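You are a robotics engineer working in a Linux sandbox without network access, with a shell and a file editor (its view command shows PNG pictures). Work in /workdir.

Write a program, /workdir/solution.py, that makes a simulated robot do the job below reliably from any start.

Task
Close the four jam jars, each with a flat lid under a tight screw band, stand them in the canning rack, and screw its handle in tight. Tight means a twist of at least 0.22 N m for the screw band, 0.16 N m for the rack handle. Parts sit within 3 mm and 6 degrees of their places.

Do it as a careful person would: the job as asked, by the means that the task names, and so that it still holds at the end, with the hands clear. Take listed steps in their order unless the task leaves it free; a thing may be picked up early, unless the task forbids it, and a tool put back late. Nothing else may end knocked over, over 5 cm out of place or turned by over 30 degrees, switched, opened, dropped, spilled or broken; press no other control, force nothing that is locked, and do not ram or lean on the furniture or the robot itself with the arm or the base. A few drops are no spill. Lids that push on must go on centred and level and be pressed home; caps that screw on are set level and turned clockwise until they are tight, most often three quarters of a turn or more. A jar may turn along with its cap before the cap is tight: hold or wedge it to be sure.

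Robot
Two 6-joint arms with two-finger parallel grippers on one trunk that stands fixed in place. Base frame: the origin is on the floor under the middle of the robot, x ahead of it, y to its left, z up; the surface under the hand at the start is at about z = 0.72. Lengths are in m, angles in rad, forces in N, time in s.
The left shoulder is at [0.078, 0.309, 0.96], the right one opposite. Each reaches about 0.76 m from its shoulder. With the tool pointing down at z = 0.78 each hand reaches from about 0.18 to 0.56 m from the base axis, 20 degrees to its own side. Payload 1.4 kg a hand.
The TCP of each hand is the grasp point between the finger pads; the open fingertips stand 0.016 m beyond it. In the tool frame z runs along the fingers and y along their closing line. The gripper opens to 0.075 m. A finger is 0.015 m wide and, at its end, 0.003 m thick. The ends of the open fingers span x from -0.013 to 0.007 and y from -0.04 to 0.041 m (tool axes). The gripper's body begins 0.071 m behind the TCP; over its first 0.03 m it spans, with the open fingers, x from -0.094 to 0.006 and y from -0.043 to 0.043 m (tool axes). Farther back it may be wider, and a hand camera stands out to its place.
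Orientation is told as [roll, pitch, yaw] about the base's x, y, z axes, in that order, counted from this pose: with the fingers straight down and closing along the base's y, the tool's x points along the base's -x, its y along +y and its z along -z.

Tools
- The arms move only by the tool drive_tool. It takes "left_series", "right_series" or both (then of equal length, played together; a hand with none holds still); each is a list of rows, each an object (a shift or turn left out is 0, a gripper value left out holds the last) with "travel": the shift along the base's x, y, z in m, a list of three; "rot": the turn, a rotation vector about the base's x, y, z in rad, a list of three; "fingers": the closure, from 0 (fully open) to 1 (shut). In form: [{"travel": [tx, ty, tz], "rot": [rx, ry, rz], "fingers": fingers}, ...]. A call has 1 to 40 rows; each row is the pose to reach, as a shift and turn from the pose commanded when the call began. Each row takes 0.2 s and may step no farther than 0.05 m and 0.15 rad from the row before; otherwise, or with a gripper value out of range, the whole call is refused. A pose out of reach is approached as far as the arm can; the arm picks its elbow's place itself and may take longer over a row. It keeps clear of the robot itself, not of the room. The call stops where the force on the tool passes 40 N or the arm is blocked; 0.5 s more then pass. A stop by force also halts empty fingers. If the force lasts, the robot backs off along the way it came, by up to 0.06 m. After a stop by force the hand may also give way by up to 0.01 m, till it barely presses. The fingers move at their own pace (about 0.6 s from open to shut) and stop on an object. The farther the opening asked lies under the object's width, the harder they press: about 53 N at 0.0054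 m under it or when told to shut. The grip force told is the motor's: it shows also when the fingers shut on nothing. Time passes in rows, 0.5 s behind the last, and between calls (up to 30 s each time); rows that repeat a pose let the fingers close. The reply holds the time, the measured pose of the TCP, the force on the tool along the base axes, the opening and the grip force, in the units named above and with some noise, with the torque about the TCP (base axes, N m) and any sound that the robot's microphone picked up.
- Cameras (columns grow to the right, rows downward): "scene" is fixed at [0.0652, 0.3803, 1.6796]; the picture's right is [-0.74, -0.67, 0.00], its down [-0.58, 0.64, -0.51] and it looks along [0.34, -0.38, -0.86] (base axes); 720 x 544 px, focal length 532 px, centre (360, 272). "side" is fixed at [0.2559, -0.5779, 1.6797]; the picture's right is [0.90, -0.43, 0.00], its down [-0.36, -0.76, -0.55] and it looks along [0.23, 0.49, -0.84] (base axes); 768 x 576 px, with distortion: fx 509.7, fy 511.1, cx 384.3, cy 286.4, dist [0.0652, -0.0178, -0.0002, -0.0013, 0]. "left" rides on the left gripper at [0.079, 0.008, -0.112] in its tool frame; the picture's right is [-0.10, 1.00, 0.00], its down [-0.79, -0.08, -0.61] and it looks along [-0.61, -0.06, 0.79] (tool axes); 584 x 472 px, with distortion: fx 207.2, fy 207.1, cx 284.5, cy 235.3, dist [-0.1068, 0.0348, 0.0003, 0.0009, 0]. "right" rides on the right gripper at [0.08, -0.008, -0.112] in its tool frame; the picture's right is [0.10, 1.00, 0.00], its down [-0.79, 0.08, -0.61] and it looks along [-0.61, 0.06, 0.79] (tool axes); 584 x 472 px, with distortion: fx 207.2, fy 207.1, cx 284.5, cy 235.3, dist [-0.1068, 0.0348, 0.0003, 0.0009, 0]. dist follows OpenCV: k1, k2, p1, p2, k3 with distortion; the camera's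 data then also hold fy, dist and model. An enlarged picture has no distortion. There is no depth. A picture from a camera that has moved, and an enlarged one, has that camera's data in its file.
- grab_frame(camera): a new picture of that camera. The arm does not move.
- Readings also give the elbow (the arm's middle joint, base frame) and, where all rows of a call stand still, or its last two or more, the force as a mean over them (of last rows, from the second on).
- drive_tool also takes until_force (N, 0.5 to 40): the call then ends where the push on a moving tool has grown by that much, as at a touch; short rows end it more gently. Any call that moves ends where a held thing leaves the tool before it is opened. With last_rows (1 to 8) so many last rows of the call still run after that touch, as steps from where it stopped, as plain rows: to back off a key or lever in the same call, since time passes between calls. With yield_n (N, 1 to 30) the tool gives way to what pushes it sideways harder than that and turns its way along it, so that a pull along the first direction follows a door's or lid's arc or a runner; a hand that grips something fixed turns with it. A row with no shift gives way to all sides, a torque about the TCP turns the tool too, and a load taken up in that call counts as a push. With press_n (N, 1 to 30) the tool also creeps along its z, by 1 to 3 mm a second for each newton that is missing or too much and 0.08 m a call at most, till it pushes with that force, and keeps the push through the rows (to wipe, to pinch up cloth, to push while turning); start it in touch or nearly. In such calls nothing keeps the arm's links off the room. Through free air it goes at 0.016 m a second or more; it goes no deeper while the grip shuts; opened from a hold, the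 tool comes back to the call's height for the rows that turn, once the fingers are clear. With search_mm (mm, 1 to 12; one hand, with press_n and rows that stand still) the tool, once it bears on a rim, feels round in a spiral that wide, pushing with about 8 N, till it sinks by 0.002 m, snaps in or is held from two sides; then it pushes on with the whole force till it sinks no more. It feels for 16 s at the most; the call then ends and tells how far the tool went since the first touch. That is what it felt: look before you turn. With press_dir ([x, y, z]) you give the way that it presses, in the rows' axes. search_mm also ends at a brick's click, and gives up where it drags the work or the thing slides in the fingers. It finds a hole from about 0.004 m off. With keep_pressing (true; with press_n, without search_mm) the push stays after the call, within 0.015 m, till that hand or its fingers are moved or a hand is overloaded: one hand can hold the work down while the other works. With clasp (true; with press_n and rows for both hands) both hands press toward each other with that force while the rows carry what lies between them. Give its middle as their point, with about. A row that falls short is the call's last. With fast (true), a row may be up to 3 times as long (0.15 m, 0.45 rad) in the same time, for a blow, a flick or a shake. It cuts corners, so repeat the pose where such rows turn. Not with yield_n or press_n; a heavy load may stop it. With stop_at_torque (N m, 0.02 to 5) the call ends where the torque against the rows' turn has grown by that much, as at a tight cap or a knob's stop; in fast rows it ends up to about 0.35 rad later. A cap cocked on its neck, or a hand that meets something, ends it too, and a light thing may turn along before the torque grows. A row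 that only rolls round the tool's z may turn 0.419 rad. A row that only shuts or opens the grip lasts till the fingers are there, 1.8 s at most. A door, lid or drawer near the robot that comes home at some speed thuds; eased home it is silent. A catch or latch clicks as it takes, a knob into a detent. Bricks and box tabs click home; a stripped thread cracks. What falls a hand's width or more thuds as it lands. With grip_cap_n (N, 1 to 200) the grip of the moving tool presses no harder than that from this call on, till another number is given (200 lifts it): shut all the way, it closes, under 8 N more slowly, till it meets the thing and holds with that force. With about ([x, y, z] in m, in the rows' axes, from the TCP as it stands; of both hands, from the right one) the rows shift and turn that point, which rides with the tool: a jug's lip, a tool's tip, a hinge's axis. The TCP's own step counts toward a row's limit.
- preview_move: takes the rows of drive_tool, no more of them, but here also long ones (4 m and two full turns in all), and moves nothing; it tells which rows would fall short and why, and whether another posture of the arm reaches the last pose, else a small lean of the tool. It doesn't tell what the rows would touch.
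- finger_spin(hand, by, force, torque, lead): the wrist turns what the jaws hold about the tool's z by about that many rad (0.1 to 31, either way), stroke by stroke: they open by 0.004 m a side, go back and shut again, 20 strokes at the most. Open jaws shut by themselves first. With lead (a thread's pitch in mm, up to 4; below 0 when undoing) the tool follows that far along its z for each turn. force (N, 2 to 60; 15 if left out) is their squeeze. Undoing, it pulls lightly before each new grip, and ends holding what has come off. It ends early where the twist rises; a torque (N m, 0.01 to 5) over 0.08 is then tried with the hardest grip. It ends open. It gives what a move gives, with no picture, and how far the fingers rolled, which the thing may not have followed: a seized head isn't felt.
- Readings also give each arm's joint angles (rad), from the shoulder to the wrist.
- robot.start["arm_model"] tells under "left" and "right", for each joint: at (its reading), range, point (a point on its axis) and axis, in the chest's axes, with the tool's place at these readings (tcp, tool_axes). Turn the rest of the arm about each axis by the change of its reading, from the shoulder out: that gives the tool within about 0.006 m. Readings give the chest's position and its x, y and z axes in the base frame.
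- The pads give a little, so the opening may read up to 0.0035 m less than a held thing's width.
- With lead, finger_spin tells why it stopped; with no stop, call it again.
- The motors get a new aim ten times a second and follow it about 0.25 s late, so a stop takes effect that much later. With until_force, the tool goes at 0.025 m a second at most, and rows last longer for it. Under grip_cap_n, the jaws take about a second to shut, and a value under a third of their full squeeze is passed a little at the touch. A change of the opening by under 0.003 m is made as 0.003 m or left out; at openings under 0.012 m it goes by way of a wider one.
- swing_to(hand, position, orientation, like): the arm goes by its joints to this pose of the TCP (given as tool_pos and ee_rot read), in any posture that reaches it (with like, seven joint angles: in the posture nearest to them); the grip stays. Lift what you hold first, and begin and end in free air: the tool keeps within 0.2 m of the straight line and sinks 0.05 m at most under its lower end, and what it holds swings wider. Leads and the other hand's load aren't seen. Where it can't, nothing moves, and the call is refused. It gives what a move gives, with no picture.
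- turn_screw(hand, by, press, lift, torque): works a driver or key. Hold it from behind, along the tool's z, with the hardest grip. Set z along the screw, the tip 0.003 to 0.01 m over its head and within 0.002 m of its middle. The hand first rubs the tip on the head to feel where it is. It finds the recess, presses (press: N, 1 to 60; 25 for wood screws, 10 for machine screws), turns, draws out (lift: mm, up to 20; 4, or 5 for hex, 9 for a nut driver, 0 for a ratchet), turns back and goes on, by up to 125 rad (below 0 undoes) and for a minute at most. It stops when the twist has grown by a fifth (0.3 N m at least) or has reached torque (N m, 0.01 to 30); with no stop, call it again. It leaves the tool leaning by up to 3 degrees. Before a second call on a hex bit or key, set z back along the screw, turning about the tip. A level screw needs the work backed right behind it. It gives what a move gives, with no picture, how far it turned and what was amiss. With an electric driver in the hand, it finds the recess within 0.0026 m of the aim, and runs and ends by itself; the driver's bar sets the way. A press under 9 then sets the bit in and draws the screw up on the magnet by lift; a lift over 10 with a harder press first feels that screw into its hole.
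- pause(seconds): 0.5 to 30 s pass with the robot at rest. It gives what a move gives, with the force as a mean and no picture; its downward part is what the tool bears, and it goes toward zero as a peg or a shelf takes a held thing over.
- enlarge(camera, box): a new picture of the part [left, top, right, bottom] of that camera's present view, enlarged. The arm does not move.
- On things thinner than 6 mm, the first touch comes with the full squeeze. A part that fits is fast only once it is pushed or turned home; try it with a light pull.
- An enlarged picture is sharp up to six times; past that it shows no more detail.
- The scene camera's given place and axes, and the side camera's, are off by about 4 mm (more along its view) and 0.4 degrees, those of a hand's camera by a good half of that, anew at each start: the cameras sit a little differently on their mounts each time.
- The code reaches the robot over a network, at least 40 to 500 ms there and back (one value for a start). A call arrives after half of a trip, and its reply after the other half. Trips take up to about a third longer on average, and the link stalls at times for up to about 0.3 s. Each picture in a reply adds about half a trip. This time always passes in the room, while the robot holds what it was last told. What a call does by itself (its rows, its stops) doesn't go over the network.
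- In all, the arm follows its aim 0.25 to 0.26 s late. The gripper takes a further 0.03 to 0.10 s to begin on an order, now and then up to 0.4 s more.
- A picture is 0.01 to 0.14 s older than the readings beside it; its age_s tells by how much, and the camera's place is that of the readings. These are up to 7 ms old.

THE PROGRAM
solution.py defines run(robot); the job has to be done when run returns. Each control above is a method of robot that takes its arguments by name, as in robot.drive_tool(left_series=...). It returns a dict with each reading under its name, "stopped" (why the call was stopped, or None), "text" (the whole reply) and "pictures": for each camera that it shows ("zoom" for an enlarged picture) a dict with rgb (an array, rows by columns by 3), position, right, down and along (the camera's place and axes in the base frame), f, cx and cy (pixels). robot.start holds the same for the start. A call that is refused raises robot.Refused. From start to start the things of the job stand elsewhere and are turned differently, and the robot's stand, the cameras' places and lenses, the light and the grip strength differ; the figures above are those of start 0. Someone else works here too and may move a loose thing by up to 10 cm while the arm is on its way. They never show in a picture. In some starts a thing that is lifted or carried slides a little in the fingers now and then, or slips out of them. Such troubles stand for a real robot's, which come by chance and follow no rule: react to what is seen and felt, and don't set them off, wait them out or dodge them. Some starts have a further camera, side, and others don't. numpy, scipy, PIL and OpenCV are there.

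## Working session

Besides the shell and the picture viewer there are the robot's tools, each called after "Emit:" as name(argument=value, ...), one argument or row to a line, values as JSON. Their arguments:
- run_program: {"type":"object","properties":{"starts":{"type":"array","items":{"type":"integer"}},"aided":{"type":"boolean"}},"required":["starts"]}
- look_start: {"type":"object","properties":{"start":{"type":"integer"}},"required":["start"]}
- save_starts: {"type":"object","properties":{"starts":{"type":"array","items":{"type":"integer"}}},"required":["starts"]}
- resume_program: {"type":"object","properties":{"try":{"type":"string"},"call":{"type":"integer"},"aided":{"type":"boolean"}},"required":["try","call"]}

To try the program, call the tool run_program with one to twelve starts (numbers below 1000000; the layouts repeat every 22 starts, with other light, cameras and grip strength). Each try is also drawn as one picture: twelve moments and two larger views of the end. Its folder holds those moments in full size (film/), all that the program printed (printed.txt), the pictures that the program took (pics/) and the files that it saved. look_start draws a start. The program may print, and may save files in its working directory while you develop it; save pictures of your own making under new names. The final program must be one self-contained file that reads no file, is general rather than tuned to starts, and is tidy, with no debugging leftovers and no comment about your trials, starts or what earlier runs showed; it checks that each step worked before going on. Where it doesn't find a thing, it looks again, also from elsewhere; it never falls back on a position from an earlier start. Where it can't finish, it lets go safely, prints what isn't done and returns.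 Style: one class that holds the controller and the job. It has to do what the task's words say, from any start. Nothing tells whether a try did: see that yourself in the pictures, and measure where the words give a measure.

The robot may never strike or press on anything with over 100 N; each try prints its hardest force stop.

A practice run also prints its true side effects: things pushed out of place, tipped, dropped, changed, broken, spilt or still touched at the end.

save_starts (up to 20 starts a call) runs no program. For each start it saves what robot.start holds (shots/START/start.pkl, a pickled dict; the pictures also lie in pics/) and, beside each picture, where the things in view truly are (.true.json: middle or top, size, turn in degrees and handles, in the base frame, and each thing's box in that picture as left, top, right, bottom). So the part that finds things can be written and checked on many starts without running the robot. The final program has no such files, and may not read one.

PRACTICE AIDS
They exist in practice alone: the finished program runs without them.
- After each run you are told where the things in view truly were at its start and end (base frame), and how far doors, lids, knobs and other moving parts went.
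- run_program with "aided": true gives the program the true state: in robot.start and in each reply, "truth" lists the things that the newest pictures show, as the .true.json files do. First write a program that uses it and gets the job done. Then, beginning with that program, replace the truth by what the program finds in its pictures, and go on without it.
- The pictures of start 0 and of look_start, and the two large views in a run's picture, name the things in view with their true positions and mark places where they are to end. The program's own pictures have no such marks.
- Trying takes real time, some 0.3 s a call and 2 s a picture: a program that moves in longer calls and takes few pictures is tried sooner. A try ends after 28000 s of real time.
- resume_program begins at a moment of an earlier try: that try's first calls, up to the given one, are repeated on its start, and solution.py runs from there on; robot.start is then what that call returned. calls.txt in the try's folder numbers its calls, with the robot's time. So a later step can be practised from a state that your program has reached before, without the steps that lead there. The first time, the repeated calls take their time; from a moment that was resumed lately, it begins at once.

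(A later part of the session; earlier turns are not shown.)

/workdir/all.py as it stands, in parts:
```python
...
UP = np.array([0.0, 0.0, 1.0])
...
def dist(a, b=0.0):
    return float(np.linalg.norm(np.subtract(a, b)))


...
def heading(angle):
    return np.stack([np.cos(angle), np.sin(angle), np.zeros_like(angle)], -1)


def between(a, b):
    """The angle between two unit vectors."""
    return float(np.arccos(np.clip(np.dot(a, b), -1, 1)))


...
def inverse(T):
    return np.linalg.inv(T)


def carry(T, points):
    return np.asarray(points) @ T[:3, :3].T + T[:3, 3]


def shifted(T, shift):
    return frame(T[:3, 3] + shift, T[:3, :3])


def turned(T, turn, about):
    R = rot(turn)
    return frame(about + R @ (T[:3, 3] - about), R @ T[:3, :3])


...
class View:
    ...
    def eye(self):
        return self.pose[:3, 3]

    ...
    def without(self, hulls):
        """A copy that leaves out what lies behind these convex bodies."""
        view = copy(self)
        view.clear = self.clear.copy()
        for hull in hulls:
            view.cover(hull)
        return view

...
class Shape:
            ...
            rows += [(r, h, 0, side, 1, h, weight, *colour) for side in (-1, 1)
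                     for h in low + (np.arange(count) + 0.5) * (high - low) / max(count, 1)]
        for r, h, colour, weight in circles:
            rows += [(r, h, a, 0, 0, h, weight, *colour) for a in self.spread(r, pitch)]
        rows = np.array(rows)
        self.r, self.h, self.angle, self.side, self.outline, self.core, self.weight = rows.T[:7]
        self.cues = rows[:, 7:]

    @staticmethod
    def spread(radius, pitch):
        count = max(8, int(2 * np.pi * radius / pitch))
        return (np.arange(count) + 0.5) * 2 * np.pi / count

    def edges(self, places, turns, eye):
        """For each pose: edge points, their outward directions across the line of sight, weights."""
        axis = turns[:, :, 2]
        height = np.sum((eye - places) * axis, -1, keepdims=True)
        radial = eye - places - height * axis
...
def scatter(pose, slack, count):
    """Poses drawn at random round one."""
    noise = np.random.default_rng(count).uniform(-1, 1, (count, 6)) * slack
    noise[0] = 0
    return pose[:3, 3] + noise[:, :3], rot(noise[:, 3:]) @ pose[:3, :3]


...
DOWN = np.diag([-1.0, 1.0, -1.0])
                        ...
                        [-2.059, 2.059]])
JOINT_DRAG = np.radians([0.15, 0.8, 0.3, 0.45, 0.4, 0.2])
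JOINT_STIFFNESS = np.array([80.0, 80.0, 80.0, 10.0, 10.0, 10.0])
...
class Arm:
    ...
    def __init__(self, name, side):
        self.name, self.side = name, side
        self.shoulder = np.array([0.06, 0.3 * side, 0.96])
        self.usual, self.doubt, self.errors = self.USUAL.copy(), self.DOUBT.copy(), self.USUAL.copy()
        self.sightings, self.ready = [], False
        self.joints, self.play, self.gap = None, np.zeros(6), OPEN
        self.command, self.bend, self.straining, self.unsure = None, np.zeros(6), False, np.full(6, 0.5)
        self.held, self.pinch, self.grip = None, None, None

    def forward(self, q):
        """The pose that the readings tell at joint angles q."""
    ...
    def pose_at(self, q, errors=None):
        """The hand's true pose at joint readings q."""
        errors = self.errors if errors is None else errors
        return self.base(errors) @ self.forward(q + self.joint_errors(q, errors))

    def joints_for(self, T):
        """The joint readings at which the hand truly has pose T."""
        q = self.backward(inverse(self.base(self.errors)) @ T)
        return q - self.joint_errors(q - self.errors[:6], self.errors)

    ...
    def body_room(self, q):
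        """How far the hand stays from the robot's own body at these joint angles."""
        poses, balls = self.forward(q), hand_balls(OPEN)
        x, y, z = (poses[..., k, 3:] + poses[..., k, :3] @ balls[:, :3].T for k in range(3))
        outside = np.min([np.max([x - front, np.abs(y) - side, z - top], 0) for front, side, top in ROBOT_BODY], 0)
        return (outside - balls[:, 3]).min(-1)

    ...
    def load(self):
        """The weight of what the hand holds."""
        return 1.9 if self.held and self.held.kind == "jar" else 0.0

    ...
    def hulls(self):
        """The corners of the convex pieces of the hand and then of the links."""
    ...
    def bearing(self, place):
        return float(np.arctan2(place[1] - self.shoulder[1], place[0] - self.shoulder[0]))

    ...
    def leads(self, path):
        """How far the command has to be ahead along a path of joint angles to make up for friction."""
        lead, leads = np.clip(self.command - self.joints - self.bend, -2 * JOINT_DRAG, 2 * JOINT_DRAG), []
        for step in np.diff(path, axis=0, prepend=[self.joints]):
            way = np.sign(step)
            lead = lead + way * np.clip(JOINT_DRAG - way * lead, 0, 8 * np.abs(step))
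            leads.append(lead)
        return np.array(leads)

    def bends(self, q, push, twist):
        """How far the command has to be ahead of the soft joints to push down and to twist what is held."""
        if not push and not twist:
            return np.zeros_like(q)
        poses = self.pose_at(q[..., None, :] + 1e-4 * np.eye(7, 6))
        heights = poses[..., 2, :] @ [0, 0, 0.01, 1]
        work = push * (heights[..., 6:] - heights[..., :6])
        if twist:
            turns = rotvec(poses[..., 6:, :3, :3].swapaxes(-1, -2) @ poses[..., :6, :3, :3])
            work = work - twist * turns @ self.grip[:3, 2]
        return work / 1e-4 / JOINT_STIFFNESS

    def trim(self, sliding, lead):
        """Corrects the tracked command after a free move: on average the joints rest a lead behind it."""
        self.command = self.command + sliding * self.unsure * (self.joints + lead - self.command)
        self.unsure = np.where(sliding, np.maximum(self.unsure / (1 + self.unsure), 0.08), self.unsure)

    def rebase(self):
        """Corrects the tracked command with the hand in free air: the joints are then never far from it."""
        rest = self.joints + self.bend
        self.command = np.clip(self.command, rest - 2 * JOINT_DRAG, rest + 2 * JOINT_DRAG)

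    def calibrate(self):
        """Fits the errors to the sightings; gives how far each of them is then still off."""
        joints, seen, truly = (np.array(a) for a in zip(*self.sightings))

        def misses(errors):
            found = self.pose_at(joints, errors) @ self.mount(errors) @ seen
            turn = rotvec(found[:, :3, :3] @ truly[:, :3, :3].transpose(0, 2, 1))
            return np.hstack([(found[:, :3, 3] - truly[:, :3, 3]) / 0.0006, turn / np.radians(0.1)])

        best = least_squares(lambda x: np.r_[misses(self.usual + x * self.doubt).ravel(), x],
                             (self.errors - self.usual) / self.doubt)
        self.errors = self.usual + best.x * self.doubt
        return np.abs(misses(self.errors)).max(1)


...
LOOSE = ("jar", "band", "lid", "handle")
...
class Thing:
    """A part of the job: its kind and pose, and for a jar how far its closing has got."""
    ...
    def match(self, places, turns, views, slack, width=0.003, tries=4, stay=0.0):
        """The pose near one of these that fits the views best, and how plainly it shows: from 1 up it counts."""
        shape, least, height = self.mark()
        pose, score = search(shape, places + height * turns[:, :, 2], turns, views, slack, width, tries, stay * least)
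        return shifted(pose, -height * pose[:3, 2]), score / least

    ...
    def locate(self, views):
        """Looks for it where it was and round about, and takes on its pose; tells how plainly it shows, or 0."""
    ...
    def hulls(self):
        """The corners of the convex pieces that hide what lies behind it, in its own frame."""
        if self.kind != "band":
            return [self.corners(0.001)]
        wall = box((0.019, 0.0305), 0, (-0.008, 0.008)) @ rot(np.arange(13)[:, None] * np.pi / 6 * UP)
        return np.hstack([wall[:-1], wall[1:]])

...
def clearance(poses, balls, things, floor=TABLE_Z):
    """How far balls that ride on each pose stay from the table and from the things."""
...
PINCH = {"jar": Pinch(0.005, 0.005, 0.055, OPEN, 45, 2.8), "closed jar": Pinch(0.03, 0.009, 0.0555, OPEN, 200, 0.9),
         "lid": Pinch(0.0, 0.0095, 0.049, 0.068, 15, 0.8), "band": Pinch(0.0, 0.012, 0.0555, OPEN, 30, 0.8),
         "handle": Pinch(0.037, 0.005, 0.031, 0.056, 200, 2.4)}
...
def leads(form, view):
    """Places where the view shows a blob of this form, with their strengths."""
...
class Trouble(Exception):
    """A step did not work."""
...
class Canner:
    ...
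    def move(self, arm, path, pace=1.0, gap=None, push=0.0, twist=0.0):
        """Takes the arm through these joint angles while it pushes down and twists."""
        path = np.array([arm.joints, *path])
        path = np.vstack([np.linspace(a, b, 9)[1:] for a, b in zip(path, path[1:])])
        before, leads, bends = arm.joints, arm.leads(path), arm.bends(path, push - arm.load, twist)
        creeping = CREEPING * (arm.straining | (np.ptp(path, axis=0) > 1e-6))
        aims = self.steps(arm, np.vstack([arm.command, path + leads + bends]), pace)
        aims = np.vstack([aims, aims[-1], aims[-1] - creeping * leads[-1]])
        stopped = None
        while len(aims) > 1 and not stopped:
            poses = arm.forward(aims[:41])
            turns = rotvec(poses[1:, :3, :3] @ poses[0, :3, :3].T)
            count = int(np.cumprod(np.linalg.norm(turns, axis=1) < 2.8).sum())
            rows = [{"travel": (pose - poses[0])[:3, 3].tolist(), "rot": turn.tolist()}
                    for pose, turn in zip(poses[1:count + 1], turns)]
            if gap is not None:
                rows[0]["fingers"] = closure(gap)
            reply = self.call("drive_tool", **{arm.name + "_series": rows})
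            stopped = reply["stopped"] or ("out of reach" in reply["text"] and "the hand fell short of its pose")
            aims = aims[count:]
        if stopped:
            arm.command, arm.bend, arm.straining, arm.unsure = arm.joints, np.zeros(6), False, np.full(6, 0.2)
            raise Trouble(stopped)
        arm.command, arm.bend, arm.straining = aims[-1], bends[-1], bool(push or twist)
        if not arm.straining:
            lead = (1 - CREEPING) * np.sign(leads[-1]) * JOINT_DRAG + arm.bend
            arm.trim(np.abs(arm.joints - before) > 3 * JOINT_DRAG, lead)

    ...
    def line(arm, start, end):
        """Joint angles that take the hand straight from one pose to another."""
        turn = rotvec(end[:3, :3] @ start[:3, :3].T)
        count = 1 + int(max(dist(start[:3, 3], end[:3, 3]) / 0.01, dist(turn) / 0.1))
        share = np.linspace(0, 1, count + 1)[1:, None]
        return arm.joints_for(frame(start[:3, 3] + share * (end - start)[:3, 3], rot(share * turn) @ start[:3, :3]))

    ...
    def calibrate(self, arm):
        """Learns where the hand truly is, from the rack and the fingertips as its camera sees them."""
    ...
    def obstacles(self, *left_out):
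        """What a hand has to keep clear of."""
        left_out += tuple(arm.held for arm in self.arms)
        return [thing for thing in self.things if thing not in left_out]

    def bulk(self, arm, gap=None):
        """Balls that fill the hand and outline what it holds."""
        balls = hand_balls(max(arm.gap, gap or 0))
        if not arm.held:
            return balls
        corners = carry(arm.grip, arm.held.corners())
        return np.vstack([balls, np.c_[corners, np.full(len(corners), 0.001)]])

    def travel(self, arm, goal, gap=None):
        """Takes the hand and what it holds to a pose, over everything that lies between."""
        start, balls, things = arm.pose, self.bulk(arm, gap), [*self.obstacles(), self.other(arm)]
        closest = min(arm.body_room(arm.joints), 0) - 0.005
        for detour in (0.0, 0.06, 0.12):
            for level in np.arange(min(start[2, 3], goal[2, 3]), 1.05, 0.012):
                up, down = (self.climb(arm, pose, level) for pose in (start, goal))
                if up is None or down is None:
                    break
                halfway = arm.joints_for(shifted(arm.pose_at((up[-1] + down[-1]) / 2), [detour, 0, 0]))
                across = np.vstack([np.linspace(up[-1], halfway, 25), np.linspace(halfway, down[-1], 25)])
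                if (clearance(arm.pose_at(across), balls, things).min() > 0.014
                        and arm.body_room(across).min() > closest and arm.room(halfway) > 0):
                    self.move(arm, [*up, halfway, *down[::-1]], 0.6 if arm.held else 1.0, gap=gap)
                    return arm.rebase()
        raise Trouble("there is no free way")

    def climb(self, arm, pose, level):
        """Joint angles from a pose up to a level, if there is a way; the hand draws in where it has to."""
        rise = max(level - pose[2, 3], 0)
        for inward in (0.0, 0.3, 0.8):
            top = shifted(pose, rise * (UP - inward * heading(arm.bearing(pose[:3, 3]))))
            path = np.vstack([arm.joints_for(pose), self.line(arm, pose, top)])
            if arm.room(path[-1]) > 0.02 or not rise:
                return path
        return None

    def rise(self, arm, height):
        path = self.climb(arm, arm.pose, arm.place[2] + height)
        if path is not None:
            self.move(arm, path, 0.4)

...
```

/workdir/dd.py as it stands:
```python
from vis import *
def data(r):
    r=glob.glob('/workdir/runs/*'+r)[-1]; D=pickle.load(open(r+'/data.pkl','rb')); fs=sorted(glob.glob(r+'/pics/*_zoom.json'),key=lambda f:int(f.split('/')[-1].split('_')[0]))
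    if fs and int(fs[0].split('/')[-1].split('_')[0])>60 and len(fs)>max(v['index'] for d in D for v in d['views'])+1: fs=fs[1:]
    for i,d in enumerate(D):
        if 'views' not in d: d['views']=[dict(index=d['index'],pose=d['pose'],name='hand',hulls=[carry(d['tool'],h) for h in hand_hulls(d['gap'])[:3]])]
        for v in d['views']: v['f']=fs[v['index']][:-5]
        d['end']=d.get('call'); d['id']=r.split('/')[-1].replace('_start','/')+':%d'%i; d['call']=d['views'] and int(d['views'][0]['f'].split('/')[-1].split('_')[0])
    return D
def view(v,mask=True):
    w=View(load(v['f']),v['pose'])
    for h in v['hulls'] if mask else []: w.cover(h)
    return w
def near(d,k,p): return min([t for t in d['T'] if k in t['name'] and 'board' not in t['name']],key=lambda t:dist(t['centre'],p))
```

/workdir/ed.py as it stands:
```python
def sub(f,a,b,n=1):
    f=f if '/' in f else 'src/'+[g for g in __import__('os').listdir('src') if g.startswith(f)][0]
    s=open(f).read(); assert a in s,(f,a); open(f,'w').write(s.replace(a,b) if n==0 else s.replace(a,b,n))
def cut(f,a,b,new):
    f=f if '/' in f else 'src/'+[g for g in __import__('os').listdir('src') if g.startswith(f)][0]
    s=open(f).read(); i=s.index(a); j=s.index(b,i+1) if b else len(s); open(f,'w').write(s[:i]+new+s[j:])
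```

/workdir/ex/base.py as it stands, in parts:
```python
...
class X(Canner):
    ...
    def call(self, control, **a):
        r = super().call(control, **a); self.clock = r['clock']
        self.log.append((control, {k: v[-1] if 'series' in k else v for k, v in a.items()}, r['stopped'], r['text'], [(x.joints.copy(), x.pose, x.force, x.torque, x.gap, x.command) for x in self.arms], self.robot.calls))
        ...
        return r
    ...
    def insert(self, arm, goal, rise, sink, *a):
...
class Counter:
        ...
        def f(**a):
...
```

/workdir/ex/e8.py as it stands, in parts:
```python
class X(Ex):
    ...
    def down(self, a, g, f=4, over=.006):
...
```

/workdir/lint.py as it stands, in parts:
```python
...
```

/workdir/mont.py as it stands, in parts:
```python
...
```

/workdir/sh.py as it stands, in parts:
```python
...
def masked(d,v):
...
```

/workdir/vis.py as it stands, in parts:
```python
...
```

```bash
cd /workdir && cp -r src src_c12 && ls runs | tail -8 && cat runs/034_*/printed.txt | cut -c1-1000 | head -60; for d in runs/033_*; do echo $d; grep '!!' $d/log.txt | cut -c1-150; done
```

```text
033_start161
033_start163
033_start164
033_start165
033_start169
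033_start173
033_start174
034_start163
start 4.9 cmd-q [ 0.002  0.014 -0.013 -0.001 -0.001 -0.005] q [ 0.56   0.6    1.308  1.101  1.401 -1.295]
clock: 5.9
left_tool_pos: [0.3499, 0.4945, 0.9384]
left_ee_rot: [0.021, -0.002, 0.002]
left_ft_force: [-0.2, -0.4, 0.3]
left_ft_torque: [-0.03, 0.0, 0.0]
left_finger_gap: 0.0751
left_gripper_force: 0.0
left_joint angles: [-0.52, 0.438, 0.0, 1.452, 1.239, 1.588, -0.518]
left_elbow: [0.175, 0.366, 1.199]
right_tool_pos: [0.4406, -0.0773, 0.909]
right_ee_rot: [-0.084, -0.199, 1.876]
right_ft_force: [-1.4, -1.6, -0.1]
right_ft_torque: [-0.01, 0.01, 0.01]
right_finger_gap: 0.0751
right_gripper_force: 0.1
right_joint angles: [0.56, 0.6, 0.0, 1.307, 1.101, 1.401, -1.295]
right_elbow: [0.2032, -0.2101, 1.178]
chest position: [-0.0001, -0.0, 0.9601]
chest axes: [[1.0, 0.0, 0.0], [0.0, 1.0, 0.0], [0.0, 0.0, 1.0]]
swing 5.9 cmd-q [ 0.002  0.013 -0.013 -0.001 -0.001 -0.005] q [ 0.56   0.6    1.307  1.101  1.401 -1.295]
swing 7.0 cmd-q [ 0.002  0.013 -0.013 -0.001 -0.001 -0.005] q [ 0.56   0.601  1.307  1.101  1.401 -1.295]
fwd 38.1 cmd-q [-0.002  0.     0.     0.003 -0.003  0.004] q [0.559 0.599 1.305 1.097 1.663 1.751]
back 45.9 cmd-q [ 0.     0.006 -0.001 -0.008  0.    -0.005] q [ 0.562  0.604  1.296  1.108  1.4   -1.295]
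fwd 77.0 cmd-q [ 0.001 -0.004  0.003  0.002 -0.     0.004] q [0.562 0.601 1.3   1.098 1.66  1.751]
back 84.8 cmd-q [-0.003 -0.008  0.    -0.004 -0.003 -0.003] q [ 0.561  0.599  1.3    1.104  1.403 -1.297]
fwd 115.8 cmd-q [-0.002 -0.001  0.006  0.001 -0.002  0.003] q [0.56  0.6   1.3   1.099 1.662 1.752]
back 123.7 cmd-q [-0.001 -0.004  0.002 -0.003 -0.    -0.001] q [ 0.558  0.599  1.304  1.103  1.4   -1.299]
swing 124.7 cmd-q [-0.    -0.004  0.002 -0.003  0.002 -0.001] q [ 0.558  0.599  1.304  1.103  1.398 -1.299]
fwd 155.6 cmd-q [-0.002  0.006 -0.002 -0.001 -0.002  0.003] q [0.56  0.6   1.3   1.101 1.662 1.752]
back 163.3 cmd-q [ 0.     0.002 -0.002  0.005  0.    -0.003] q [ 0.56   0.601  1.297  1.095  1.4   -1.297]
fwd 194.4 cmd-q [-0.001  0.     0.001 -0.001 -0.     0.003] q [0.562 0.599 1.304 1.101 1.66  1.752]
back 202.1 cmd-q [-0.001  0.005 -0.001  0.005 -0.    -0.   ] q [ 0.558  0.602  1.296  1.095  1.4   -1.3  ]
fwd 232.9 cmd-q [-0.003 -0.001  0.001  0.002 -0.002  0.004] q [0.56  0.6   1.304 1.098 1.662 1.751]
back 240.7 cmd-q [-0.    -0.003 -0.004 -0.001 -0.001 -0.003] q [ 0.558  0.598  1.299  1.101  1.401 -1.297]
swing 241.6 cmd-q [-0.    -0.003 -0.004 -0.001  0.    -0.003] q [ 0.557  0.599  1.299  1.101  1.4   -1.297]
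fwd1 250.6 cmd-q [-0.001  0.007  0.003 -0.001 -0.     0.001] q [0.564 0.6   1.302 1.101 1.66  1.749]
back 258.4 cmd-q [-0.002  0.005 -0.001  0.004 -0.001 -0.001] q [ 0.56   0.602  1.296  1.096  1.401 -1.299]
fwd1 267.2 cmd-q [ 0.001 -0.014 -0.    -0.003  0.     0.005] q [0.561 0.6   1.306 1.103 1.66  1.745]
back 275.0 cmd-q [-0.001 -0.011 -0.001  0.007 -0.003 -0.005] q [ 0.559  0.598  1.296  1.093  1.403 -1.295]
fwd1 283.9 cmd-q [ 0.     0.003  0.001 -0.008 -0.002  0.003] q [0.562 0.599 1.304 1.108 1.662 1.747]
back 291.9 cmd-q [-0.001  0.008 -0.003  0.008 -0.     0.   ] q [ 0.559  0.6    1.298  1.092  1.4   -1.3  ]
swing 292.9 cmd-q [-0.001  0.008 -0.003  0.008 -0.     0.   ] q [ 0.559  0.6    1.298  1.092  1.4   -1.3  ]
swing 294.0 cmd-q [0.002 0.007 0.009 0.01  0.011 0.008] q [ 0.658  0.693  1.391  1.19   1.489 -1.208]
swing 295.1 cmd-q [-0.002 -0.014 -0.012 -0.006 -0.007 -0.007] q [ 0.562  0.614  1.312  1.106  1.407 -1.293]
swing 296.1 cmd-q [-0.002 -0.01  -0.01  -0.007 -0.007 -0.005] q [ 0.462  0.51   1.21   1.007  1.307 -1.395]
swing 297.1 cmd-q [0.003 0.008 0.009 0.01  0.012 0.006] q [ 0.557  0.592  1.291  1.09   1.388 -1.306]
swing 298.0 cmd-q [0.005 0.01  0.005 0.007 0.011 0.006] q [ 0.585  0.62   1.325  1.123  1.419 -1.276]
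swing 299.0 cmd-q [-0.004 -0.018 -0.014 -0.008 -0.003 -0.008] q [ 0.564  0.618  1.314  1.108  1.403 -1.292]
swing 300.0 cmd-q [-0.002 -0.018 -0.009 -0.012 -0.004 -0.007] q [ 0.532  0.588  1.279  1.082  1.374 -1.323]
swing 300.9 cmd-q [0.004 0.01  0.002 0.008 0.009 0.007] q [ 0.556  0.59   1.298  1.092  1.391 -1.307]
swing 301.9 cmd-q [0.003 0.01  0.004 0.009 0.007 0.003] q [ 0.567  0.6    1.306  1.101  1.403 -1.293]
swing 302.9 cmd-q [-0.002  0.001 -0.004 -0.001 -0.001 -0.005] q [ 0.562  0.599  1.304  1.101  1.401 -1.295]
swing 303.9 cmd-q [-0.006 -0.008 -0.01  -0.007 -0.01  -0.003] q [ 0.556  0.598  1.3    1.097  1.4   -1.307]
swing 304.9 cmd-q [0.003 0.001 0.    0.002 0.004 0.006] q [ 0.557  0.599  1.3    1.098  1.396 -1.306]
swing 306.9 cmd-q [-0.003  0.01  -0.016  0.008  0.005  0.006] q [0.403 1.09  0.716 1.192 1.695 1.494]
clock: 308.2
left_tool_pos: [0.3499, 0.4947, 0.9385]
left_ee_rot: [0.021, -0.002, 0.004]
left_ft_force: [-0.8, 0.4, 0.7]
runs/033_start154
501 !! the band doesn't sit on its jar @cover
runs/033_start155
693 !! no handle is within reach @mount/fetch
843 !! the hand doesn't get to the handle @screw_in/regrip/take/grasp/grasp
936 !! the hand doesn't get to the handle @screw_in/regrip/take/grasp/grasp
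1031 !! the hand doesn't get to the handle @screw_in/regrip/take/grasp/grasp
runs/033_start156
403 !! the band isn't where it should be @cover/fetch/take/sight/sight
751 !! the handle isn't where it should be @screw_in/regrip/take/sight/sight
785 !! the handle isn't seen @steps_left
800 !! the fingers missed the handle @mount/fetch/take/grasp/grasp
817 !! the handle isn't where it should be @mount/fetch/take/sight/sight
849 !! the handle isn't seen @steps_left
881 !! the handle isn't seen @steps_left
912 !! the handle isn't seen @steps_left
943 !! the handle isn't seen @steps_left
runs/033_start159
123 !! the jar isn't where it was @bench/fetch/take
200 !! the band isn't where it should be @cover/fetch/take/sight/sight
runs/033_start160
runs/033_start161
114 !! stopped in row 6 (right hand): the held thing left @bench/put/bring/travel
736 !! the handle isn't where it should be @screw_in/regrip/take/sight/sight
770 !! the handle isn't seen @steps_left
801 !! the handle isn't seen @steps_left
832 !! the handle isn't seen @steps_left
865 !! the handle isn't seen @steps_left
897 !! the handle isn't seen @steps_left
930 !! the handle isn't seen @steps_left
962 !! the handle isn't seen @steps_left
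runs/033_start163
814 !! the hand doesn't get to the handle @screw_in/regrip/take/grasp/grasp
873 !! the hand doesn't get to the handle @screw_in/regrip/take/grasp/grasp
959 !! the hand doesn't get to the handle @screw_in/regrip/take/grasp/grasp
runs/033_start164
700 !! the hand doesn't get to the handle @screw_in/regrip/take/grasp/grasp
runs/033_start165
runs/033_start169
469 !! stopped in row 10 (right hand): the held thing lef @screw_on/tighten/travel
497 !! the jar isn't where it should be @bench/put/sight/sight
685 !! stopped in row 7 (right hand): the held thing left @rack_jar/bring/travel
741 !! the jar isn't where it should be @rack_jar/sight/sight
765 !! stopped in row 5 (right hand): the held thing left @mount/bring/travel
runs/033_start173
712 !! the hand fell short of its pose @mount/gauge/gauge/travel
777 !! the hand fell short of its pose @screw_in/regrip/take/travel
802 !! the hand doesn't get to the handle @screw_in/regrip/take/grasp/grasp
861 !! the hand fell short of its pose @screw_in/turn/turn
997 !! the hand doesn't get to the handle @screw_in/regrip/take/grasp/grasp
runs/033_start174
890 !! the hand doesn't get to the handle @screw_in/regrip/take/grasp/grasp
974 !! the hand doesn't get to the handle @screw_in/regrip/take/grasp/grasp
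```

```bash
cd /workdir && cat t80.py && export OMP_NUM_THREADS=1 && python3 t80.py 033 | cut -c1-330; python3 t80.py 032 | cut -c1-330
```

```text
import pickle,sys,glob,numpy as np,re
from vis import *
np.set_printoptions(precision=3,suppress=True,linewidth=200)
for r in sorted(glob.glob('runs/%s_*'%sys.argv[1])):
  L=pickle.load(open(r+'/state.pkl','rb'))['log']; E=[a['errors'] for a in pickle.load(open(sorted(glob.glob(r+'/ck_*'))[0],'rb'))['arms']]
  for i,(c,arg,st,text,A,n) in enumerate(L):
    if 'out of reach' in text:
        k=int('right_series' in arg); print(r[-3:],n,'lr'[k],'q',A[k][0],'err',E[k][:6],re.search(r'\(row.*rad\)',text).group(0))
155 20 l q [ 0.56   1.095  0.293  1.508  1.194 -0.96 ] err [-0.008 -0.011  0.009 -0.014 -0.019  0.031] (row 21: joint 4 at its end (1 is at the shoulder); short by 0.005 m and 0.122 rad)
155 60 r q [0.361 1.171 0.332 1.404 1.307 1.04 ] err [-0.005 -0.005  0.005 -0.019 -0.033 -0.001] (row 24: the arm can't take that pose from this posture; short by 0.004 m and 0.052 rad)
173 712 l q [ 0.283  0.697  0.958  0.963  1.016 -0.749] err [ 0.021 -0.005 -0.001  0.076  0.044 -0.039] (row 23: the arm would meet the other arm; short by 0.005 m and 0.017 rad)
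173 777 r q [ 0.497  1.241  0.307  1.379  1.358 -1.178] err [-0.011 -0.001 -0.002  0.062 -0.03  -0.019] (row 23: joint 4 at its end (1 is at the shoulder); short by 0.004 m and 0.052 rad)
173 861 r q [0.507 1.259 0.342 1.38  1.796 1.127] err [-0.011 -0.001 -0.002  0.062 -0.03  -0.019] (row 2: joint 4 at its end (1 is at the shoulder); short by 0.003 m and 0.0 rad)
134 764 r q [0.428 1.165 0.428 1.461 1.7   1.47 ] err [ 0.003  0.002  0.     0.039 -0.013 -0.005] (row 1: joint 4 at its end (1 is at the shoulder); short by 0.013 m and 0.035 rad)
134 831 r q [0.424 1.227 0.462 1.46  1.689 1.401] err [ 0.003  0.002  0.     0.039 -0.013 -0.005] (row 4: joint 4 at its end (1 is at the shoulder); short by 0.009 m and 0.0 rad)
134 835 r q [0.418 0.934 0.864 1.464 1.724 1.414] err [ 0.003  0.002  0.     0.039 -0.013 -0.005] (row 4: joint 4 at its end (1 is at the shoulder); short by 0.013 m and 0.0 rad)
134 838 r q [0.415 0.841 0.941 1.464 1.723 1.412] err [ 0.003  0.002  0.     0.039 -0.013 -0.005] (row 4: joint 4 at its end (1 is at the shoulder); short by 0.011 m and 0.017 rad)
134 841 r q [0.414 0.84  0.942 1.464 1.723 1.412] err [ 0.003  0.002  0.     0.039 -0.013 -0.005] (row 1: joint 4 at its end (1 is at the shoulder); short by 0.006 m and 0.017 rad)
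134 844 r q [0.413 0.827 0.962 1.463 1.723 1.412] err [ 0.003  0.002  0.     0.039 -0.013 -0.005] (row 1: joint 4 at its end (1 is at the shoulder); short by 0.007 m and 0.017 rad)
134 847 r q [0.411 0.822 0.962 1.463 1.721 1.412] err [ 0.003  0.002  0.     0.039 -0.013 -0.005] (row 1: joint 4 at its end (1 is at the shoulder); short by 0.008 m and 0.017 rad)
134 853 r q [0.393 0.642 0.99  1.524 1.717 1.382] err [ 0.003  0.002  0.     0.039 -0.013 -0.005] (row 1: joint 4 at its end (1 is at the shoulder); short by 0.011 m and 0.0 rad)
135 671 r q [ 0.204  0.871  2.19  -1.511  0.442  0.059] err [-0.027  0.004 -0.004 -0.002 -0.033 -0.015] (row 26: joint 4 at its end (1 is at the shoulder); short by 0.004 m and 0.035 rad)
136 37 r q [0.61  1.09  0.365 1.46  1.833 1.414] err [ 0.003 -0.003  0.005 -0.033  0.006 -0.031] (row 1: the arm can't take that pose from this posture; short by 0.004 m and 0.035 rad)
140 16 l q [0.44  1.183 0.269 1.376 1.164 0.346] err [ 0.003  0.003 -0.023 -0.069 -0.017  0.012] (row 21: the arm can't take that pose from this posture; short by 0.008 m and 0.122 rad)
145 74 r q [0.449 1.286 0.283 1.45  1.213 1.049] err [ 0.002 -0.007 -0.01  -0.069  0.002  0.048] (row 1: the arm can't take that pose from this posture; short by 0.009 m and 0.0 rad)
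148 889 l q [ 0.536  1.255  0.356  1.312  1.068 -1.121] err [ 0.002 -0.002 -0.002  0.056  0.003 -0.004] (row 6: the arm can't take that pose from this posture; short by 0.008 m and 0.0 rad)
```

```bash
cd /workdir && cat sh.py; ls -t t*.py | head -8; cat t81.py 2>/dev/null; grep -h 'grip handle\|gauge v\|insert' runs/033_*/log.txt | grep -B2 -A1 'gauge' | grep -v '^--' | cut -c1-170 | head -60
```

```text
# sh.py RUN call... : overlays of the records ending at these calls
import sys
from dd import *
def masked(d,v):
    w=view(v); p=d['found'][:3,3]
    return w.without(carry(P,h) for k,s,P in d['others'] if k not in('rack','board') and (d['kind']=='rack' or dist(w.eye,P[:3,3])<dist(w.eye,p)) for h in Thing(k,P,s).hulls())
def thing(d,pose):
    th=Thing(d['kind'],pose,d['stage']); th.cap=d['cap']; return th
def tile(d,v,size=360,zoom=.13):
    w=masked(d,v); th=thing(d,d['found']); sh,l,h=th.mark(); P=shifted(th.pose,h*th.axis); rgb=(np.exp(w.logs)-10)*(.45+.55*w.clear[...,None])
    im=cv2.resize(crop(draw(w,[(sh,P)],rgb),w,P[:3,3],zoom),(size,size),interpolation=cv2.INTER_AREA)
    cv2.putText(im,'%s %s %.2f'%(d['id'][4:].split(':')[0],d['end'],judge(sh,P,[w])/l),(3,14),0,.5,(0,255,255),1); return im
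if __name__=='__main__':
    ims=[]
    for a in sys.argv[1:]:
        if not a.isdigit() or '_' in a: D=data(a); continue
        ims+=[tile(d,v) for d in D if d['end']==int(a) for v in d['views']]
    mont(ims,'v/a.png',min(4,len(ims)),360,360)
t80.py
t79.py
t78.py
t77.py
t75.py
t76.py
t74.py
t70.py
657    insert 33.1 34.9 33.2 32.5 34.5 36.8 19.9
670    grip handle  2.4 slid 1.0 0.2 6.2 6.2deg err -0.8 4.5 -3.1 tilt 5/2
681    gauge v8 foot moved 2.1 -10.6 2.8 tilt 2.0/2 relerr -0.6 0.5 -1.5
685    insert 11.0 11.9 13.9 0.4
718    grip handle  1.9 slid 1.7 0.6 1.1 0.1deg err -2.2 -2.0 -0.9 tilt 84/83
730    grip handle  2.2 slid -0.5 -0.3 3.8 0.4deg err -2.1 0.1 -2.4 tilt 0/3
741    gauge v7 foot moved 0.9 -2.6 1.8 tilt 3.1/3 relerr -1.2 -0.6 -1.6
750    insert 13.3 12.7 12.7 14.2 8.7 13.4 14.7 15.5 2.9
701    insert 33.4 33.0 32.1 33.2 37.8 36.6 20.4
716    grip handle  1.7 slid -19.6 -0.1 3.0 20.4deg err 2.0 -17.9 -6.9 tilt 22/2
728    gauge v8 foot moved -1.8 15.5 5.8 tilt 14.3/2 relerr 2.1 -8.5 2.1
741    insert 10.1 17.8 16.0 16.0 16.2 16.2 16.2 16.8 17.6 12.9 14.5 13.7 2.0
680    insert 37.8 31.9 33.8 33.0 34.5 35.9 23.8
693    grip handle  1.8 slid 1.9 -0.5 -2.3 0.3deg err -0.1 0.2 4.4 tilt 1/2
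705    gauge v8 foot moved 0.3 -1.8 -5.1 tilt 1.4/2 relerr 0.3 -1.2 -0.5
738    insert 8.8 18.6 18.1 17.6 20.7 11.7 11.6 13.6 13.7 13.8 14.4 14.7 7.7 11.3 12.3 15.3 13.7 8.7 13.6 10.5 19.5 19.1 19.0 8.4 8.6 10.2 11.1 11.6 18.2 16.9 16.9 16.9 6
672    insert 29.6 35.8 33.4 21.9
685    grip handle  2.1 slid -1.4 1.1 0.2 0.9deg err -1.6 1.5 -1.7 tilt 1/6
695    gauge v7 foot moved 7.8 -4.2 1.9 tilt 6.1/6 relerr -0.3 -1.1 -1.0
707    insert 9.7 13.6 14.0 13.5 13.5 13.5 13.6 13.7 13.7 13.8 13.8 3.7
675    insert 35.0 35.6 34.1 21.0
692    grip handle  2.7 slid 1.8 0.6 -0.9 0.7deg err -5.1 2.2 3.9 tilt 1/10
703    gauge v8 foot moved 13.0 -9.7 -3.2 tilt 10.3/10 relerr 0.4 -0.4 -0.5
728    insert 9.6 11.5 11.9 12.4 14.2 15.5 15.8 15.7 15.7 15.4 8.8 10.6 14.5 18.6 15.2 15.2 15.2 15.2 15.2 9.1 9.9 12.7 17.5 14.9 -4.0
654    insert 34.6 34.2 34.5 34.2 21.5
667    grip handle  2.5 slid -0.5 -0.7 0.9 0.5deg err 0.8 0.1 -2.0
677    gauge v7 foot moved -0.5 3.3 2.0 tilt 0.5/0 relerr 0.1 -0.5 -0.8
682    insert 10.8 14.7 15.5 14.9 0.1
631    insert 34.3 33.7 33.9 34.1 19.5
643    grip handle  2.1 slid 3.3 0.1 -2.3 1.0deg err -1.1 1.7 4.4 tilt 1/4
654    gauge v8 foot moved 2.7 -6.0 -4.7 tilt 4.0/4 relerr -0.1 -0.5 -1.6
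658    insert 12.6 13.6 13.6 5.3
619    insert 33.2 32.7 34.0 24.1
641    grip handle  2.1 slid 1.1 -0.8 0.5 1.0deg err 0.7 2.1 3.0 tilt 1/6
652    gauge v8 foot moved -0.7 -8.5 -2.5 tilt 6.4/6 relerr 0.5 -0.7 -0.7
655    insert 15.0 14.8 3.0
735    insert 32.2 33.2 33.6 33.8 34.1 34.2 19.7
785    grip handle  1.7 slid -0.0 -1.3 -0.2 1.1deg err -0.6 -0.5 -1.4 tilt 2/2
794    gauge v6 foot moved 3.1 0.6 1.4 tilt 0.5/2 relerr -1.2 -1.6 -1.6
814    insert 11.0 14.6 12.7 13.0 13.9 15.2 7.8 11.5 14.0 14.6 16.7 16.7 16.7 16.2 7.5 9.6 14.1 14.4 14.7 3.3
686    insert 33.1 32.8 32.5 32.6 32.7 32.6 32.3 32.7 34.2 32.5 32.2 32.6 36.2 21.8
707    grip handle  2.1 slid 2.9 -0.2 -1.4 0.4deg err 0.6 -0.5 4.7 tilt 1/2
712    gauge v4 foot moved 0.0 0.0 0.0 tilt 1.1/2 relerr 0.3 -0.0 4.3
722    grip handle  1.9 slid -1.1 -1.0 1.7 0.5deg err -0.8 0.7 3.2 tilt 1/2
734    gauge v8 foot moved 1.4 -2.4 -4.1 tilt 2.2/2 relerr -0.2 -0.4 -1.4
751    insert 11.2 15.7 15.9 15.3 15.3 13.3 17.2 14.5 13.3 16.0 16.2 14.2 8.8 10.0 15.4 15.9 0.6
722    grip handle  2.9 slid -0.2 -0.7 -1.3 0.7deg err -0.7 -0.7 -0.1 tilt 84/83
734    grip handle  2.0 slid 0.4 1.0 0.4 0.5deg err -1.1 -0.7 -1.4 tilt 0/1
744    gauge v7 foot moved -0.2 -1.5 0.7 tilt 1.0/1 relerr -0.7 -0.5 -0.8
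751    insert 14.8 12.3 12.0 15.2 15.8 16.0 6.7
```

```bash
cd /workdir && cat dd.py; cat vis.py | head -30; cat t77.py | head -40
```

```text
from vis import *
def data(r):
    r=glob.glob('/workdir/runs/*'+r)[-1]; D=pickle.load(open(r+'/data.pkl','rb')); fs=sorted(glob.glob(r+'/pics/*_zoom.json'),key=lambda f:int(f.split('/')[-1].split('_')[0]))
    if fs and int(fs[0].split('/')[-1].split('_')[0])>60 and len(fs)>max(v['index'] for d in D for v in d['views'])+1: fs=fs[1:]
    for i,d in enumerate(D):
        if 'views' not in d: d['views']=[dict(index=d['index'],pose=d['pose'],name='hand',hulls=[carry(d['tool'],h) for h in hand_hulls(d['gap'])[:3]])]
        for v in d['views']: v['f']=fs[v['index']][:-5]
        d['end']=d.get('call'); d['id']=r.split('/')[-1].replace('_start','/')+':%d'%i; d['call']=d['views'] and int(d['views'][0]['f'].split('/')[-1].split('_')[0])
    return D
def view(v,mask=True):
    w=View(load(v['f']),v['pose'])
    for h in v['hulls'] if mask else []: w.cover(h)
    return w
def near(d,k,p): return min([t for t in d['T'] if k in t['name'] and 'board' not in t['name']],key=lambda t:dist(t['centre'],p))
from dev import *
import os
from mont import mont
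np.set_printoptions(precision=4,suppress=True,linewidth=170)
_s=''.join(open(f).read() for f in sorted(glob.glob('/workdir/src/*.py'))); open('/workdir/all.py','w').write(_s); exec(compile(_s,'/workdir/all.py','exec'),globals())
def draw(view,items,rgb=None,scale=1):
    im=np.ascontiguousarray(np.clip(np.exp(view.logs)-10 if rgb is None else rgb,0,255).astype(np.uint8)[...,::-1])
    if scale!=1: im=cv2.resize(im,None,fx=scale,fy=scale,interpolation=cv2.INTER_CUBIC)
    for it in items:
        sh,T=it[:2]; col=it[2] if len(it)>2 else (0,255,0)
        P,o,w=sh.edges(T[None,:3,3],T[None,:3,:3],view.eye); px=view.project(P[0][w[0]>0])[0]*scale
        for u in px:
            if np.abs(u).max()<1e4: cv2.circle(im,tuple(np.round((u-.5)*8).astype(int)),8,col,-1,cv2.LINE_AA,3)
    return im
def crop(im,view,P,size,scale=1):
    u,d=view.project(np.array(P)); r=int(size/2*view.f/d*scale); u=u*scale
    return cv2.getRectSubPix(im,(2*r,2*r),(float(u[0]),float(u[1])))
from sh import *
ims=[]
for r,c,P,tag,V,O in pickle.load(open('lying.pkl','rb')):
    if tag!='survey' or c not in (376,727,594): continue
    known=[Thing(k_,Q,s) for k_,s,Q in O if dist(Q[:3,3],P[:3,3])>.03 or k_ not in LOOSE]
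    V=[view(v).without(carry(t.pose,h) for t in known if t.kind in LOOSE for h in t.hulls()) for v in V]
    print(c,P[:3,3],P[:3,2],[(i,'%.2f'%s,(1e3*(p-P[:3,3])).round(0)) for i,v in enumerate(V) for s,p in leads(FORMS[1],v) if dist(p,P[:3,3])<.07])
    F=max(find(FORMS[1],V,known,4),key=first)
    for w in best_views(V,P[:3,3])[:2]:
        rgb=(np.exp(w.logs)-10)*(.45+.55*w.clear[...,None]); ims.append(cv2.resize(crop(draw(w,[(BANDED_JAR,F[1].pose)],rgb),w,P[:3,3],.2),(300,300)))
mont(ims,'v/a.png',6,300,300)
```

```bash
cd /workdir
cat > p1.py <<'EOF'
from ed import *
sub('d_arm','self.command, self.bend, self.straining, self.unsure = None, np.zeros(6), False, np.full(6, 0.5)','self.command, self.bend, self.straining, self.adrift = None, np.zeros(6), False, True')
cut('d_arm','    def trim(self','    def calibrate(self','')
sub('d_arm','JOINT_DRAG = np.radians([0.15, 0.8, 0.3, 0.45, 0.4, 0.2])','JOINT_DRAG = np.radians([0.15, 0.7, 0.35, 0.4, 0.4, 0.2])')
sub('d_arm','''        """The weight of what the hand holds."""
        return 1.9 if self.held and self.held.kind == "jar" else 0.0''','''        """The weight that the motors don't make up for."""
        return 2.1 if self.held and self.held.kind == "jar" else 0.4''')
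sub('d_arm','''        if not push and not twist:
            return np.zeros_like(q)
''','')
sub('d_arm','-2 * JOINT_DRAG, 2 * JOINT_DRAG), []','-2.5 * JOINT_DRAG, 2.5 * JOINT_DRAG), []')
sub('f_ctl','before, leads, bends = arm.joints, arm.leads(path), arm.bends(path, push - arm.load, twist)','leads, bends = arm.leads(path), arm.bends(path, push - arm.load, twist)')
sub('f_ctl','arm.command, arm.bend, arm.straining, arm.unsure = arm.joints, np.zeros(6), False, np.full(6, 0.2)','arm.command, arm.bend, arm.straining, arm.adrift = arm.joints, np.zeros(6), False, True')
cut('f_ctl','        if not arm.straining:\n            lead =','    @staticmethod\n    def steps','''
    def anchor(self, arm):
        """Tells a hand in free air outright where to be: rows count from its command, which no reading tells."""
        pose = arm.forward(arm.command)
        angles = Rotation.from_matrix(pose[:3, :3] @ DOWN).as_euler("xyz")
        with suppress(self.robot.Refused):
            reply = self.call("swing_to", hand=arm.name, position=pose[:3, 3].tolist(), orientation=angles.tolist(),
                              like=np.insert(arm.command, 2, 0).tolist())
            if reply["stopped"]:
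                arm.command = arm.joints
                raise Trouble(reply["stopped"])
            arm.adrift = False

''')
sub('h_plan','''                if (clearance(arm.pose_at(across), balls, things).min() > 0.014
                        and arm.body_room(across).min() > closest and arm.room(halfway) > 0):
                    self.move(arm, [*up, halfway, *down[::-1]], 0.6 if arm.held else 1.0, gap=gap)
                    return arm.rebase()
''','''                if (clearance(arm.pose_at(across), balls, things).min() > 0.014
                        and arm.body_room(across).min() > closest
                        and arm.room(halfway) > min(0.1, *arm.room(across[[0, -1]])) - 0.01):
                    self.move(arm, [*up, halfway, *down[::-1]], 0.6 if arm.held else 1.0, gap=gap)
                    if arm.adrift:
                        self.anchor(arm)
                    return
''')
cut('h_plan','        rise = max(level - pose[2, 3], 0)','    def rise(','''        rise, paths = max(level - pose[2, 3], 0), []
        for inward in (0.0, 0.3, 0.8):
            top = shifted(pose, rise * (UP - inward * heading(arm.bearing(pose[:3, 3]))))
            path = np.vstack([arm.joints_for(pose), self.line(arm, pose, top)])
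            paths.append((min(arm.room(path[-1]), 0.04 if arm.held else 0.12), path))
        room, path = max(paths, key=first)
        return path if room > 0.02 or not rise else None

''')
sub('i_pick','        arm.rebase()\n','')
EOF
python3 p1.py && python3 lint.py; grep -n "rebase\|trim\|unsure" src/*.py ex/base.py mock.py
```

```text
once: []
1991 lines
```

```bash
cd /workdir && cat > p2.py <<'EOF'
from ed import *
cut('h_plan','        rise, paths = max(level - pose[2, 3], 0), []','    def rise(','''        rise, tight = max(level - pose[2, 3], 0), []
        for inward in (0.0, 0.3, 0.8):
            top = shifted(pose, rise * (UP - inward * heading(arm.bearing(pose[:3, 3]))))
            path = np.vstack([arm.joints_for(pose), self.line(arm, pose, top)])
            room = arm.room(path[-1])
            free = not inward or clearance(arm.pose_at(path), self.bulk(arm), self.obstacles()).min() > 0.003
            if not rise or (room > 0.12 and free):
                return path
            tight += [path] * int(room > 0.03)
        return tight[0] if tight else None

''')
EOF
python3 p2.py; cat > t81.py <<'EOF'
# gauge offline: perturbed guesses
from sh import *
import sys
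G=[]
for r in sorted(glob.glob('runs/03[23]_*')):
    for d in data(r[5:]):
        if d['tag']!='gauge' or len(d['views'])<5: continue
        rackP=[P for k,s,P in d['others'] if k=='rack'][0]; V=[]; vs=d['views']; i=0
        while i<len(vs):
            v=vs[i]; i+=1
            rk=Thing('rack',rackP); w=view(v).without([carry(P,h) for k,s,P in d['others'] if k in LOOSE for h in Thing(k,P,s).hulls()]+[carry(d['guess'],h) for h in Thing('handle',d['guess']).hulls()])
            if i<len(vs) and vs[i]['name']==v['name'] and dist(vs[i]['pose'][:3,3],v['pose'][:3,3])<.002:
                ok=rk.locate([w]); t=masked(d,vs[i]); i+=1
                if ok: t.pose=rackP@inverse(rk.pose)@t.pose; t.logs=t.logs.astype(np.float32); V.append((t.pose,vs[i-1]))
        H=near(d,'handle',d['guess'][:3,3]); R=near(d,'canning',rackP[:3,3])
        G.append(dict(d=d,V=V,true=np.array(H['centre'])+(rackP[:3,3]-R['centre'])*[1,1,0],tilt=H['tilt']))
pickle.dump(G,open('gauge.pkl','wb')); print(len(G),[len(g['V']) for g in G])
EOF
export OMP_NUM_THREADS=1; time python3 t81.py
```

```text
23 [4, 3, 3, 3, 4, 3, 4, 2, 3, 3, 4, 4, 3, 4, 4, 3, 4, 3, 4, 4, 3, 4, 3]
real	0m9.338s
user	0m8.856s
sys	0m0.281s
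```

```bash
cd /workdir && cat > t82.py <<'EOF'
from sh import *
import sys,time
G=pickle.load(open('gauge.pkl','rb')); rnd=np.random.default_rng(1)
def follow(th,pose,views,slack,wider,count):
    lever,out=PINCH['handle'].height,[]
    for spread,n,width in ((slack,200,.002),(slack*wider,count,.003)):
        places,turns=scatter(shifted(pose,lever*pose[:3,2]),spread,n)
        out.append(th.match(places-lever*turns[:,:,2],turns,views,slack,width,stay=0))
    return out
for g in G[int(sys.argv[1])::2]:
    d=g['d']; tool=d['tool']; V=[]
    for P,v in g['V']:
        w=masked(d,v); w.pose=inverse(tool)@P; V.append(w)
    th=Thing('handle',np.eye(4)); slack=np.array([.005,.004,.005,.04,.08,.04]); wider=[1.5,1,1.5,1.5,6,1.5]
    t0=time.time(); ref=max(follow(th,inverse(tool)@d['guess'],V,slack,wider,3000),key=lambda x:x[1]); P=tool@ref[0]
    s='%s v%d %.2f err %s tilt %.0f/%d |'%(d['id'][:7],len(V),ref[1],(1e3*(P[:3,3]-g['true'])).round(1),np.degrees(between(P[:3,2],UP)),g['tilt'])
    for a in (-.4,-.15,.15,.4):
        guess=shifted(turned(ref[0],np.array([rnd.normal(0,.02),a,rnd.normal(0,.02)]),carry(ref[0],.037*UP)),rnd.uniform(-.003,.003,3))
        s+=' '+'/'.join('%.1f(%.0f)'%(p,1e3*dist(carry(Q,th.foot),carry(ref[0],th.foot))) for Q,p in follow(th,guess,V,slack,wider,1500))
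    print(s,'%.1f'%((time.time()-t0)/5))
EOF
export OMP_NUM_THREADS=1; (python3 t82.py 0 > o0.txt & python3 t82.py 1 > o1.txt; wait); cat o0.txt o1.txt
```

```text
032/134 v4 2.89 err [ 1.  -0.2 -0. ] tilt 3/3 | 1.9(32)/2.9(0) 2.2(6)/2.9(0) 2.9(0)/2.9(0) 0.9(40)/2.9(0) 1.3
032/135 v3 2.14 err [-0.8  0.5 -1.2] tilt 3/3 | 0.4(33)/2.1(0) 1.7(5)/2.1(0) 2.1(0)/2.1(0) 0.6(35)/2.1(0) 1.0
032/140 v4 2.60 err [ 0.3 -0.5 -0.6] tilt 5/5 | 1.0(28)/2.6(0) 2.6(0)/2.6(0) 2.6(0)/2.6(0) 1.5(35)/2.6(0) 1.3
032/145 v4 3.00 err [-0.5  0.4 -1.7] tilt 3/3 | 1.0(34)/3.0(0) 3.0(0)/3.0(0) 3.0(0)/3.0(0) 1.2(30)/3.0(0) 1.3
032/148 v3 2.58 err [ 0.9 -1.2  0.5] tilt 3/2 | 0.7(27)/2.6(0) 2.5(0)/2.6(0) 2.6(0)/2.6(0) 1.2(29)/2.6(0) 1.0
032/153 v4 2.83 err [ 0.2  0.1 -1. ] tilt 2/2 | 1.0(36)/2.8(0) 2.8(0)/2.8(0) 2.8(0)/2.8(0) 1.1(37)/2.8(0) 1.3
033/155 v3 2.46 err [-0.2  0.4 -0.6] tilt 3/3 | 1.0(27)/2.5(0) 2.5(0)/2.5(0) 2.5(0)/2.5(0) 1.4(27)/2.5(0) 1.0
033/159 v4 2.72 err [ 0.3 -1.2 -0.6] tilt 1/2 | 1.2(29)/2.7(0) 2.1(7)/2.7(0) 1.7(9)/2.7(0) 1.4(38)/2.7(0) 1.4
033/161 v4 2.57 err [ 0.4 -0.4 -0.5] tilt 10/10 | 1.0(32)/2.6(0) 2.6(1)/2.6(0) 2.6(0)/2.6(0) 0.9(47)/2.6(0) 1.4
033/164 v4 2.67 err [-0.1 -0.5 -1.6] tilt 4/4 | 0.9(29)/2.7(0) 2.6(0)/2.7(0) 2.7(1)/2.7(0) 1.4(35)/2.7(0) 1.4
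033/169 v3 1.80 err [-0.2 -1.7  0.4] tilt 1/2 | 0.7(29)/1.8(0) 1.8(0)/1.8(0) 1.8(0)/1.8(0) 1.0(44)/1.8(0) 1.0
033/174 v3 2.43 err [ 0.3 -0.5  0.2] tilt 1/1 | 0.4(35)/2.4(0) 2.4(1)/2.4(0) 2.4(0)/2.4(0) 0.9(49)/2.4(0) 1.0
032/135 v3 2.60 err [-0.5  0.1 -1.7] tilt 11/10 | 0.7(41)/2.6(0) 2.6(0)/2.6(0) 2.6(0)/2.6(0) 1.1(44)/2.6(0) 1.0
032/136 v3 2.67 err [ 1.2  0.2 -0.2] tilt 2/3 | 1.0(46)/2.7(0) 2.2(2)/2.7(0) 2.7(0)/2.7(0) 1.1(32)/2.7(0) 1.0
032/144 v3 2.13 err [-1.   1.3 -1.1] tilt 4/3 | 0.4(30)/2.1(0) 2.1(0)/2.1(0) 2.1(0)/2.1(0) 0.7(29)/2.1(0) 1.0
032/146 v2 2.91 err [-0.6  0.5  0.7] tilt 4/5 | 1.1(40)/3.0(1) 2.9(0)/2.9(0) 3.0(1)/3.0(1) 1.0(27)/2.9(0) 0.7
032/150 v3 2.39 err [ 0.5 -0.3 -0.9] tilt 3/3 | 1.0(38)/2.4(0) 2.4(0)/2.4(0) 2.4(0)/2.5(1) 1.6(32)/2.5(0) 1.0
033/154 v4 2.09 err [ 0.4  0.5 -0.5] tilt 2/2 | 0.9(44)/2.1(0) 1.3(11)/2.1(0) 2.1(0)/2.1(0) 1.7(35)/2.1(0) 1.3
033/156 v4 2.11 err [ 0.6 -0.5 -0.1] tilt 2/2 | 1.4(32)/2.1(0) 2.1(0)/2.1(0) 1.8(2)/2.1(0) 1.0(42)/2.1(0) 1.5
033/160 v3 2.81 err [ 0.  -0.2 -0.2] tilt 6/6 | 0.4(38)/2.8(0) 2.8(0)/2.8(0) 2.4(2)/2.8(0) 0.4(43)/2.8(1) 1.0
033/163 v3 2.45 err [ 1.1 -0.5  0.2] tilt 1/0 | 0.8(31)/2.4(0) 2.4(0)/2.4(0) 2.4(0)/2.4(0) 0.6(28)/2.4(0) 1.1
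033/165 v4 2.66 err [ 0.5 -0.7 -0.7] tilt 6/6 | 1.2(40)/2.7(0) 2.7(2)/2.7(0) 2.7(0)/2.7(0) 1.5(38)/2.7(0) 1.4
033/173 v4 2.78 err [-0.3 -0.4 -1.4] tilt 2/2 | 0.9(31)/2.8(0) 1.5(7)/2.8(1) 2.8(0)/2.8(0) 1.5(26)/2.8(0) 1.3
```

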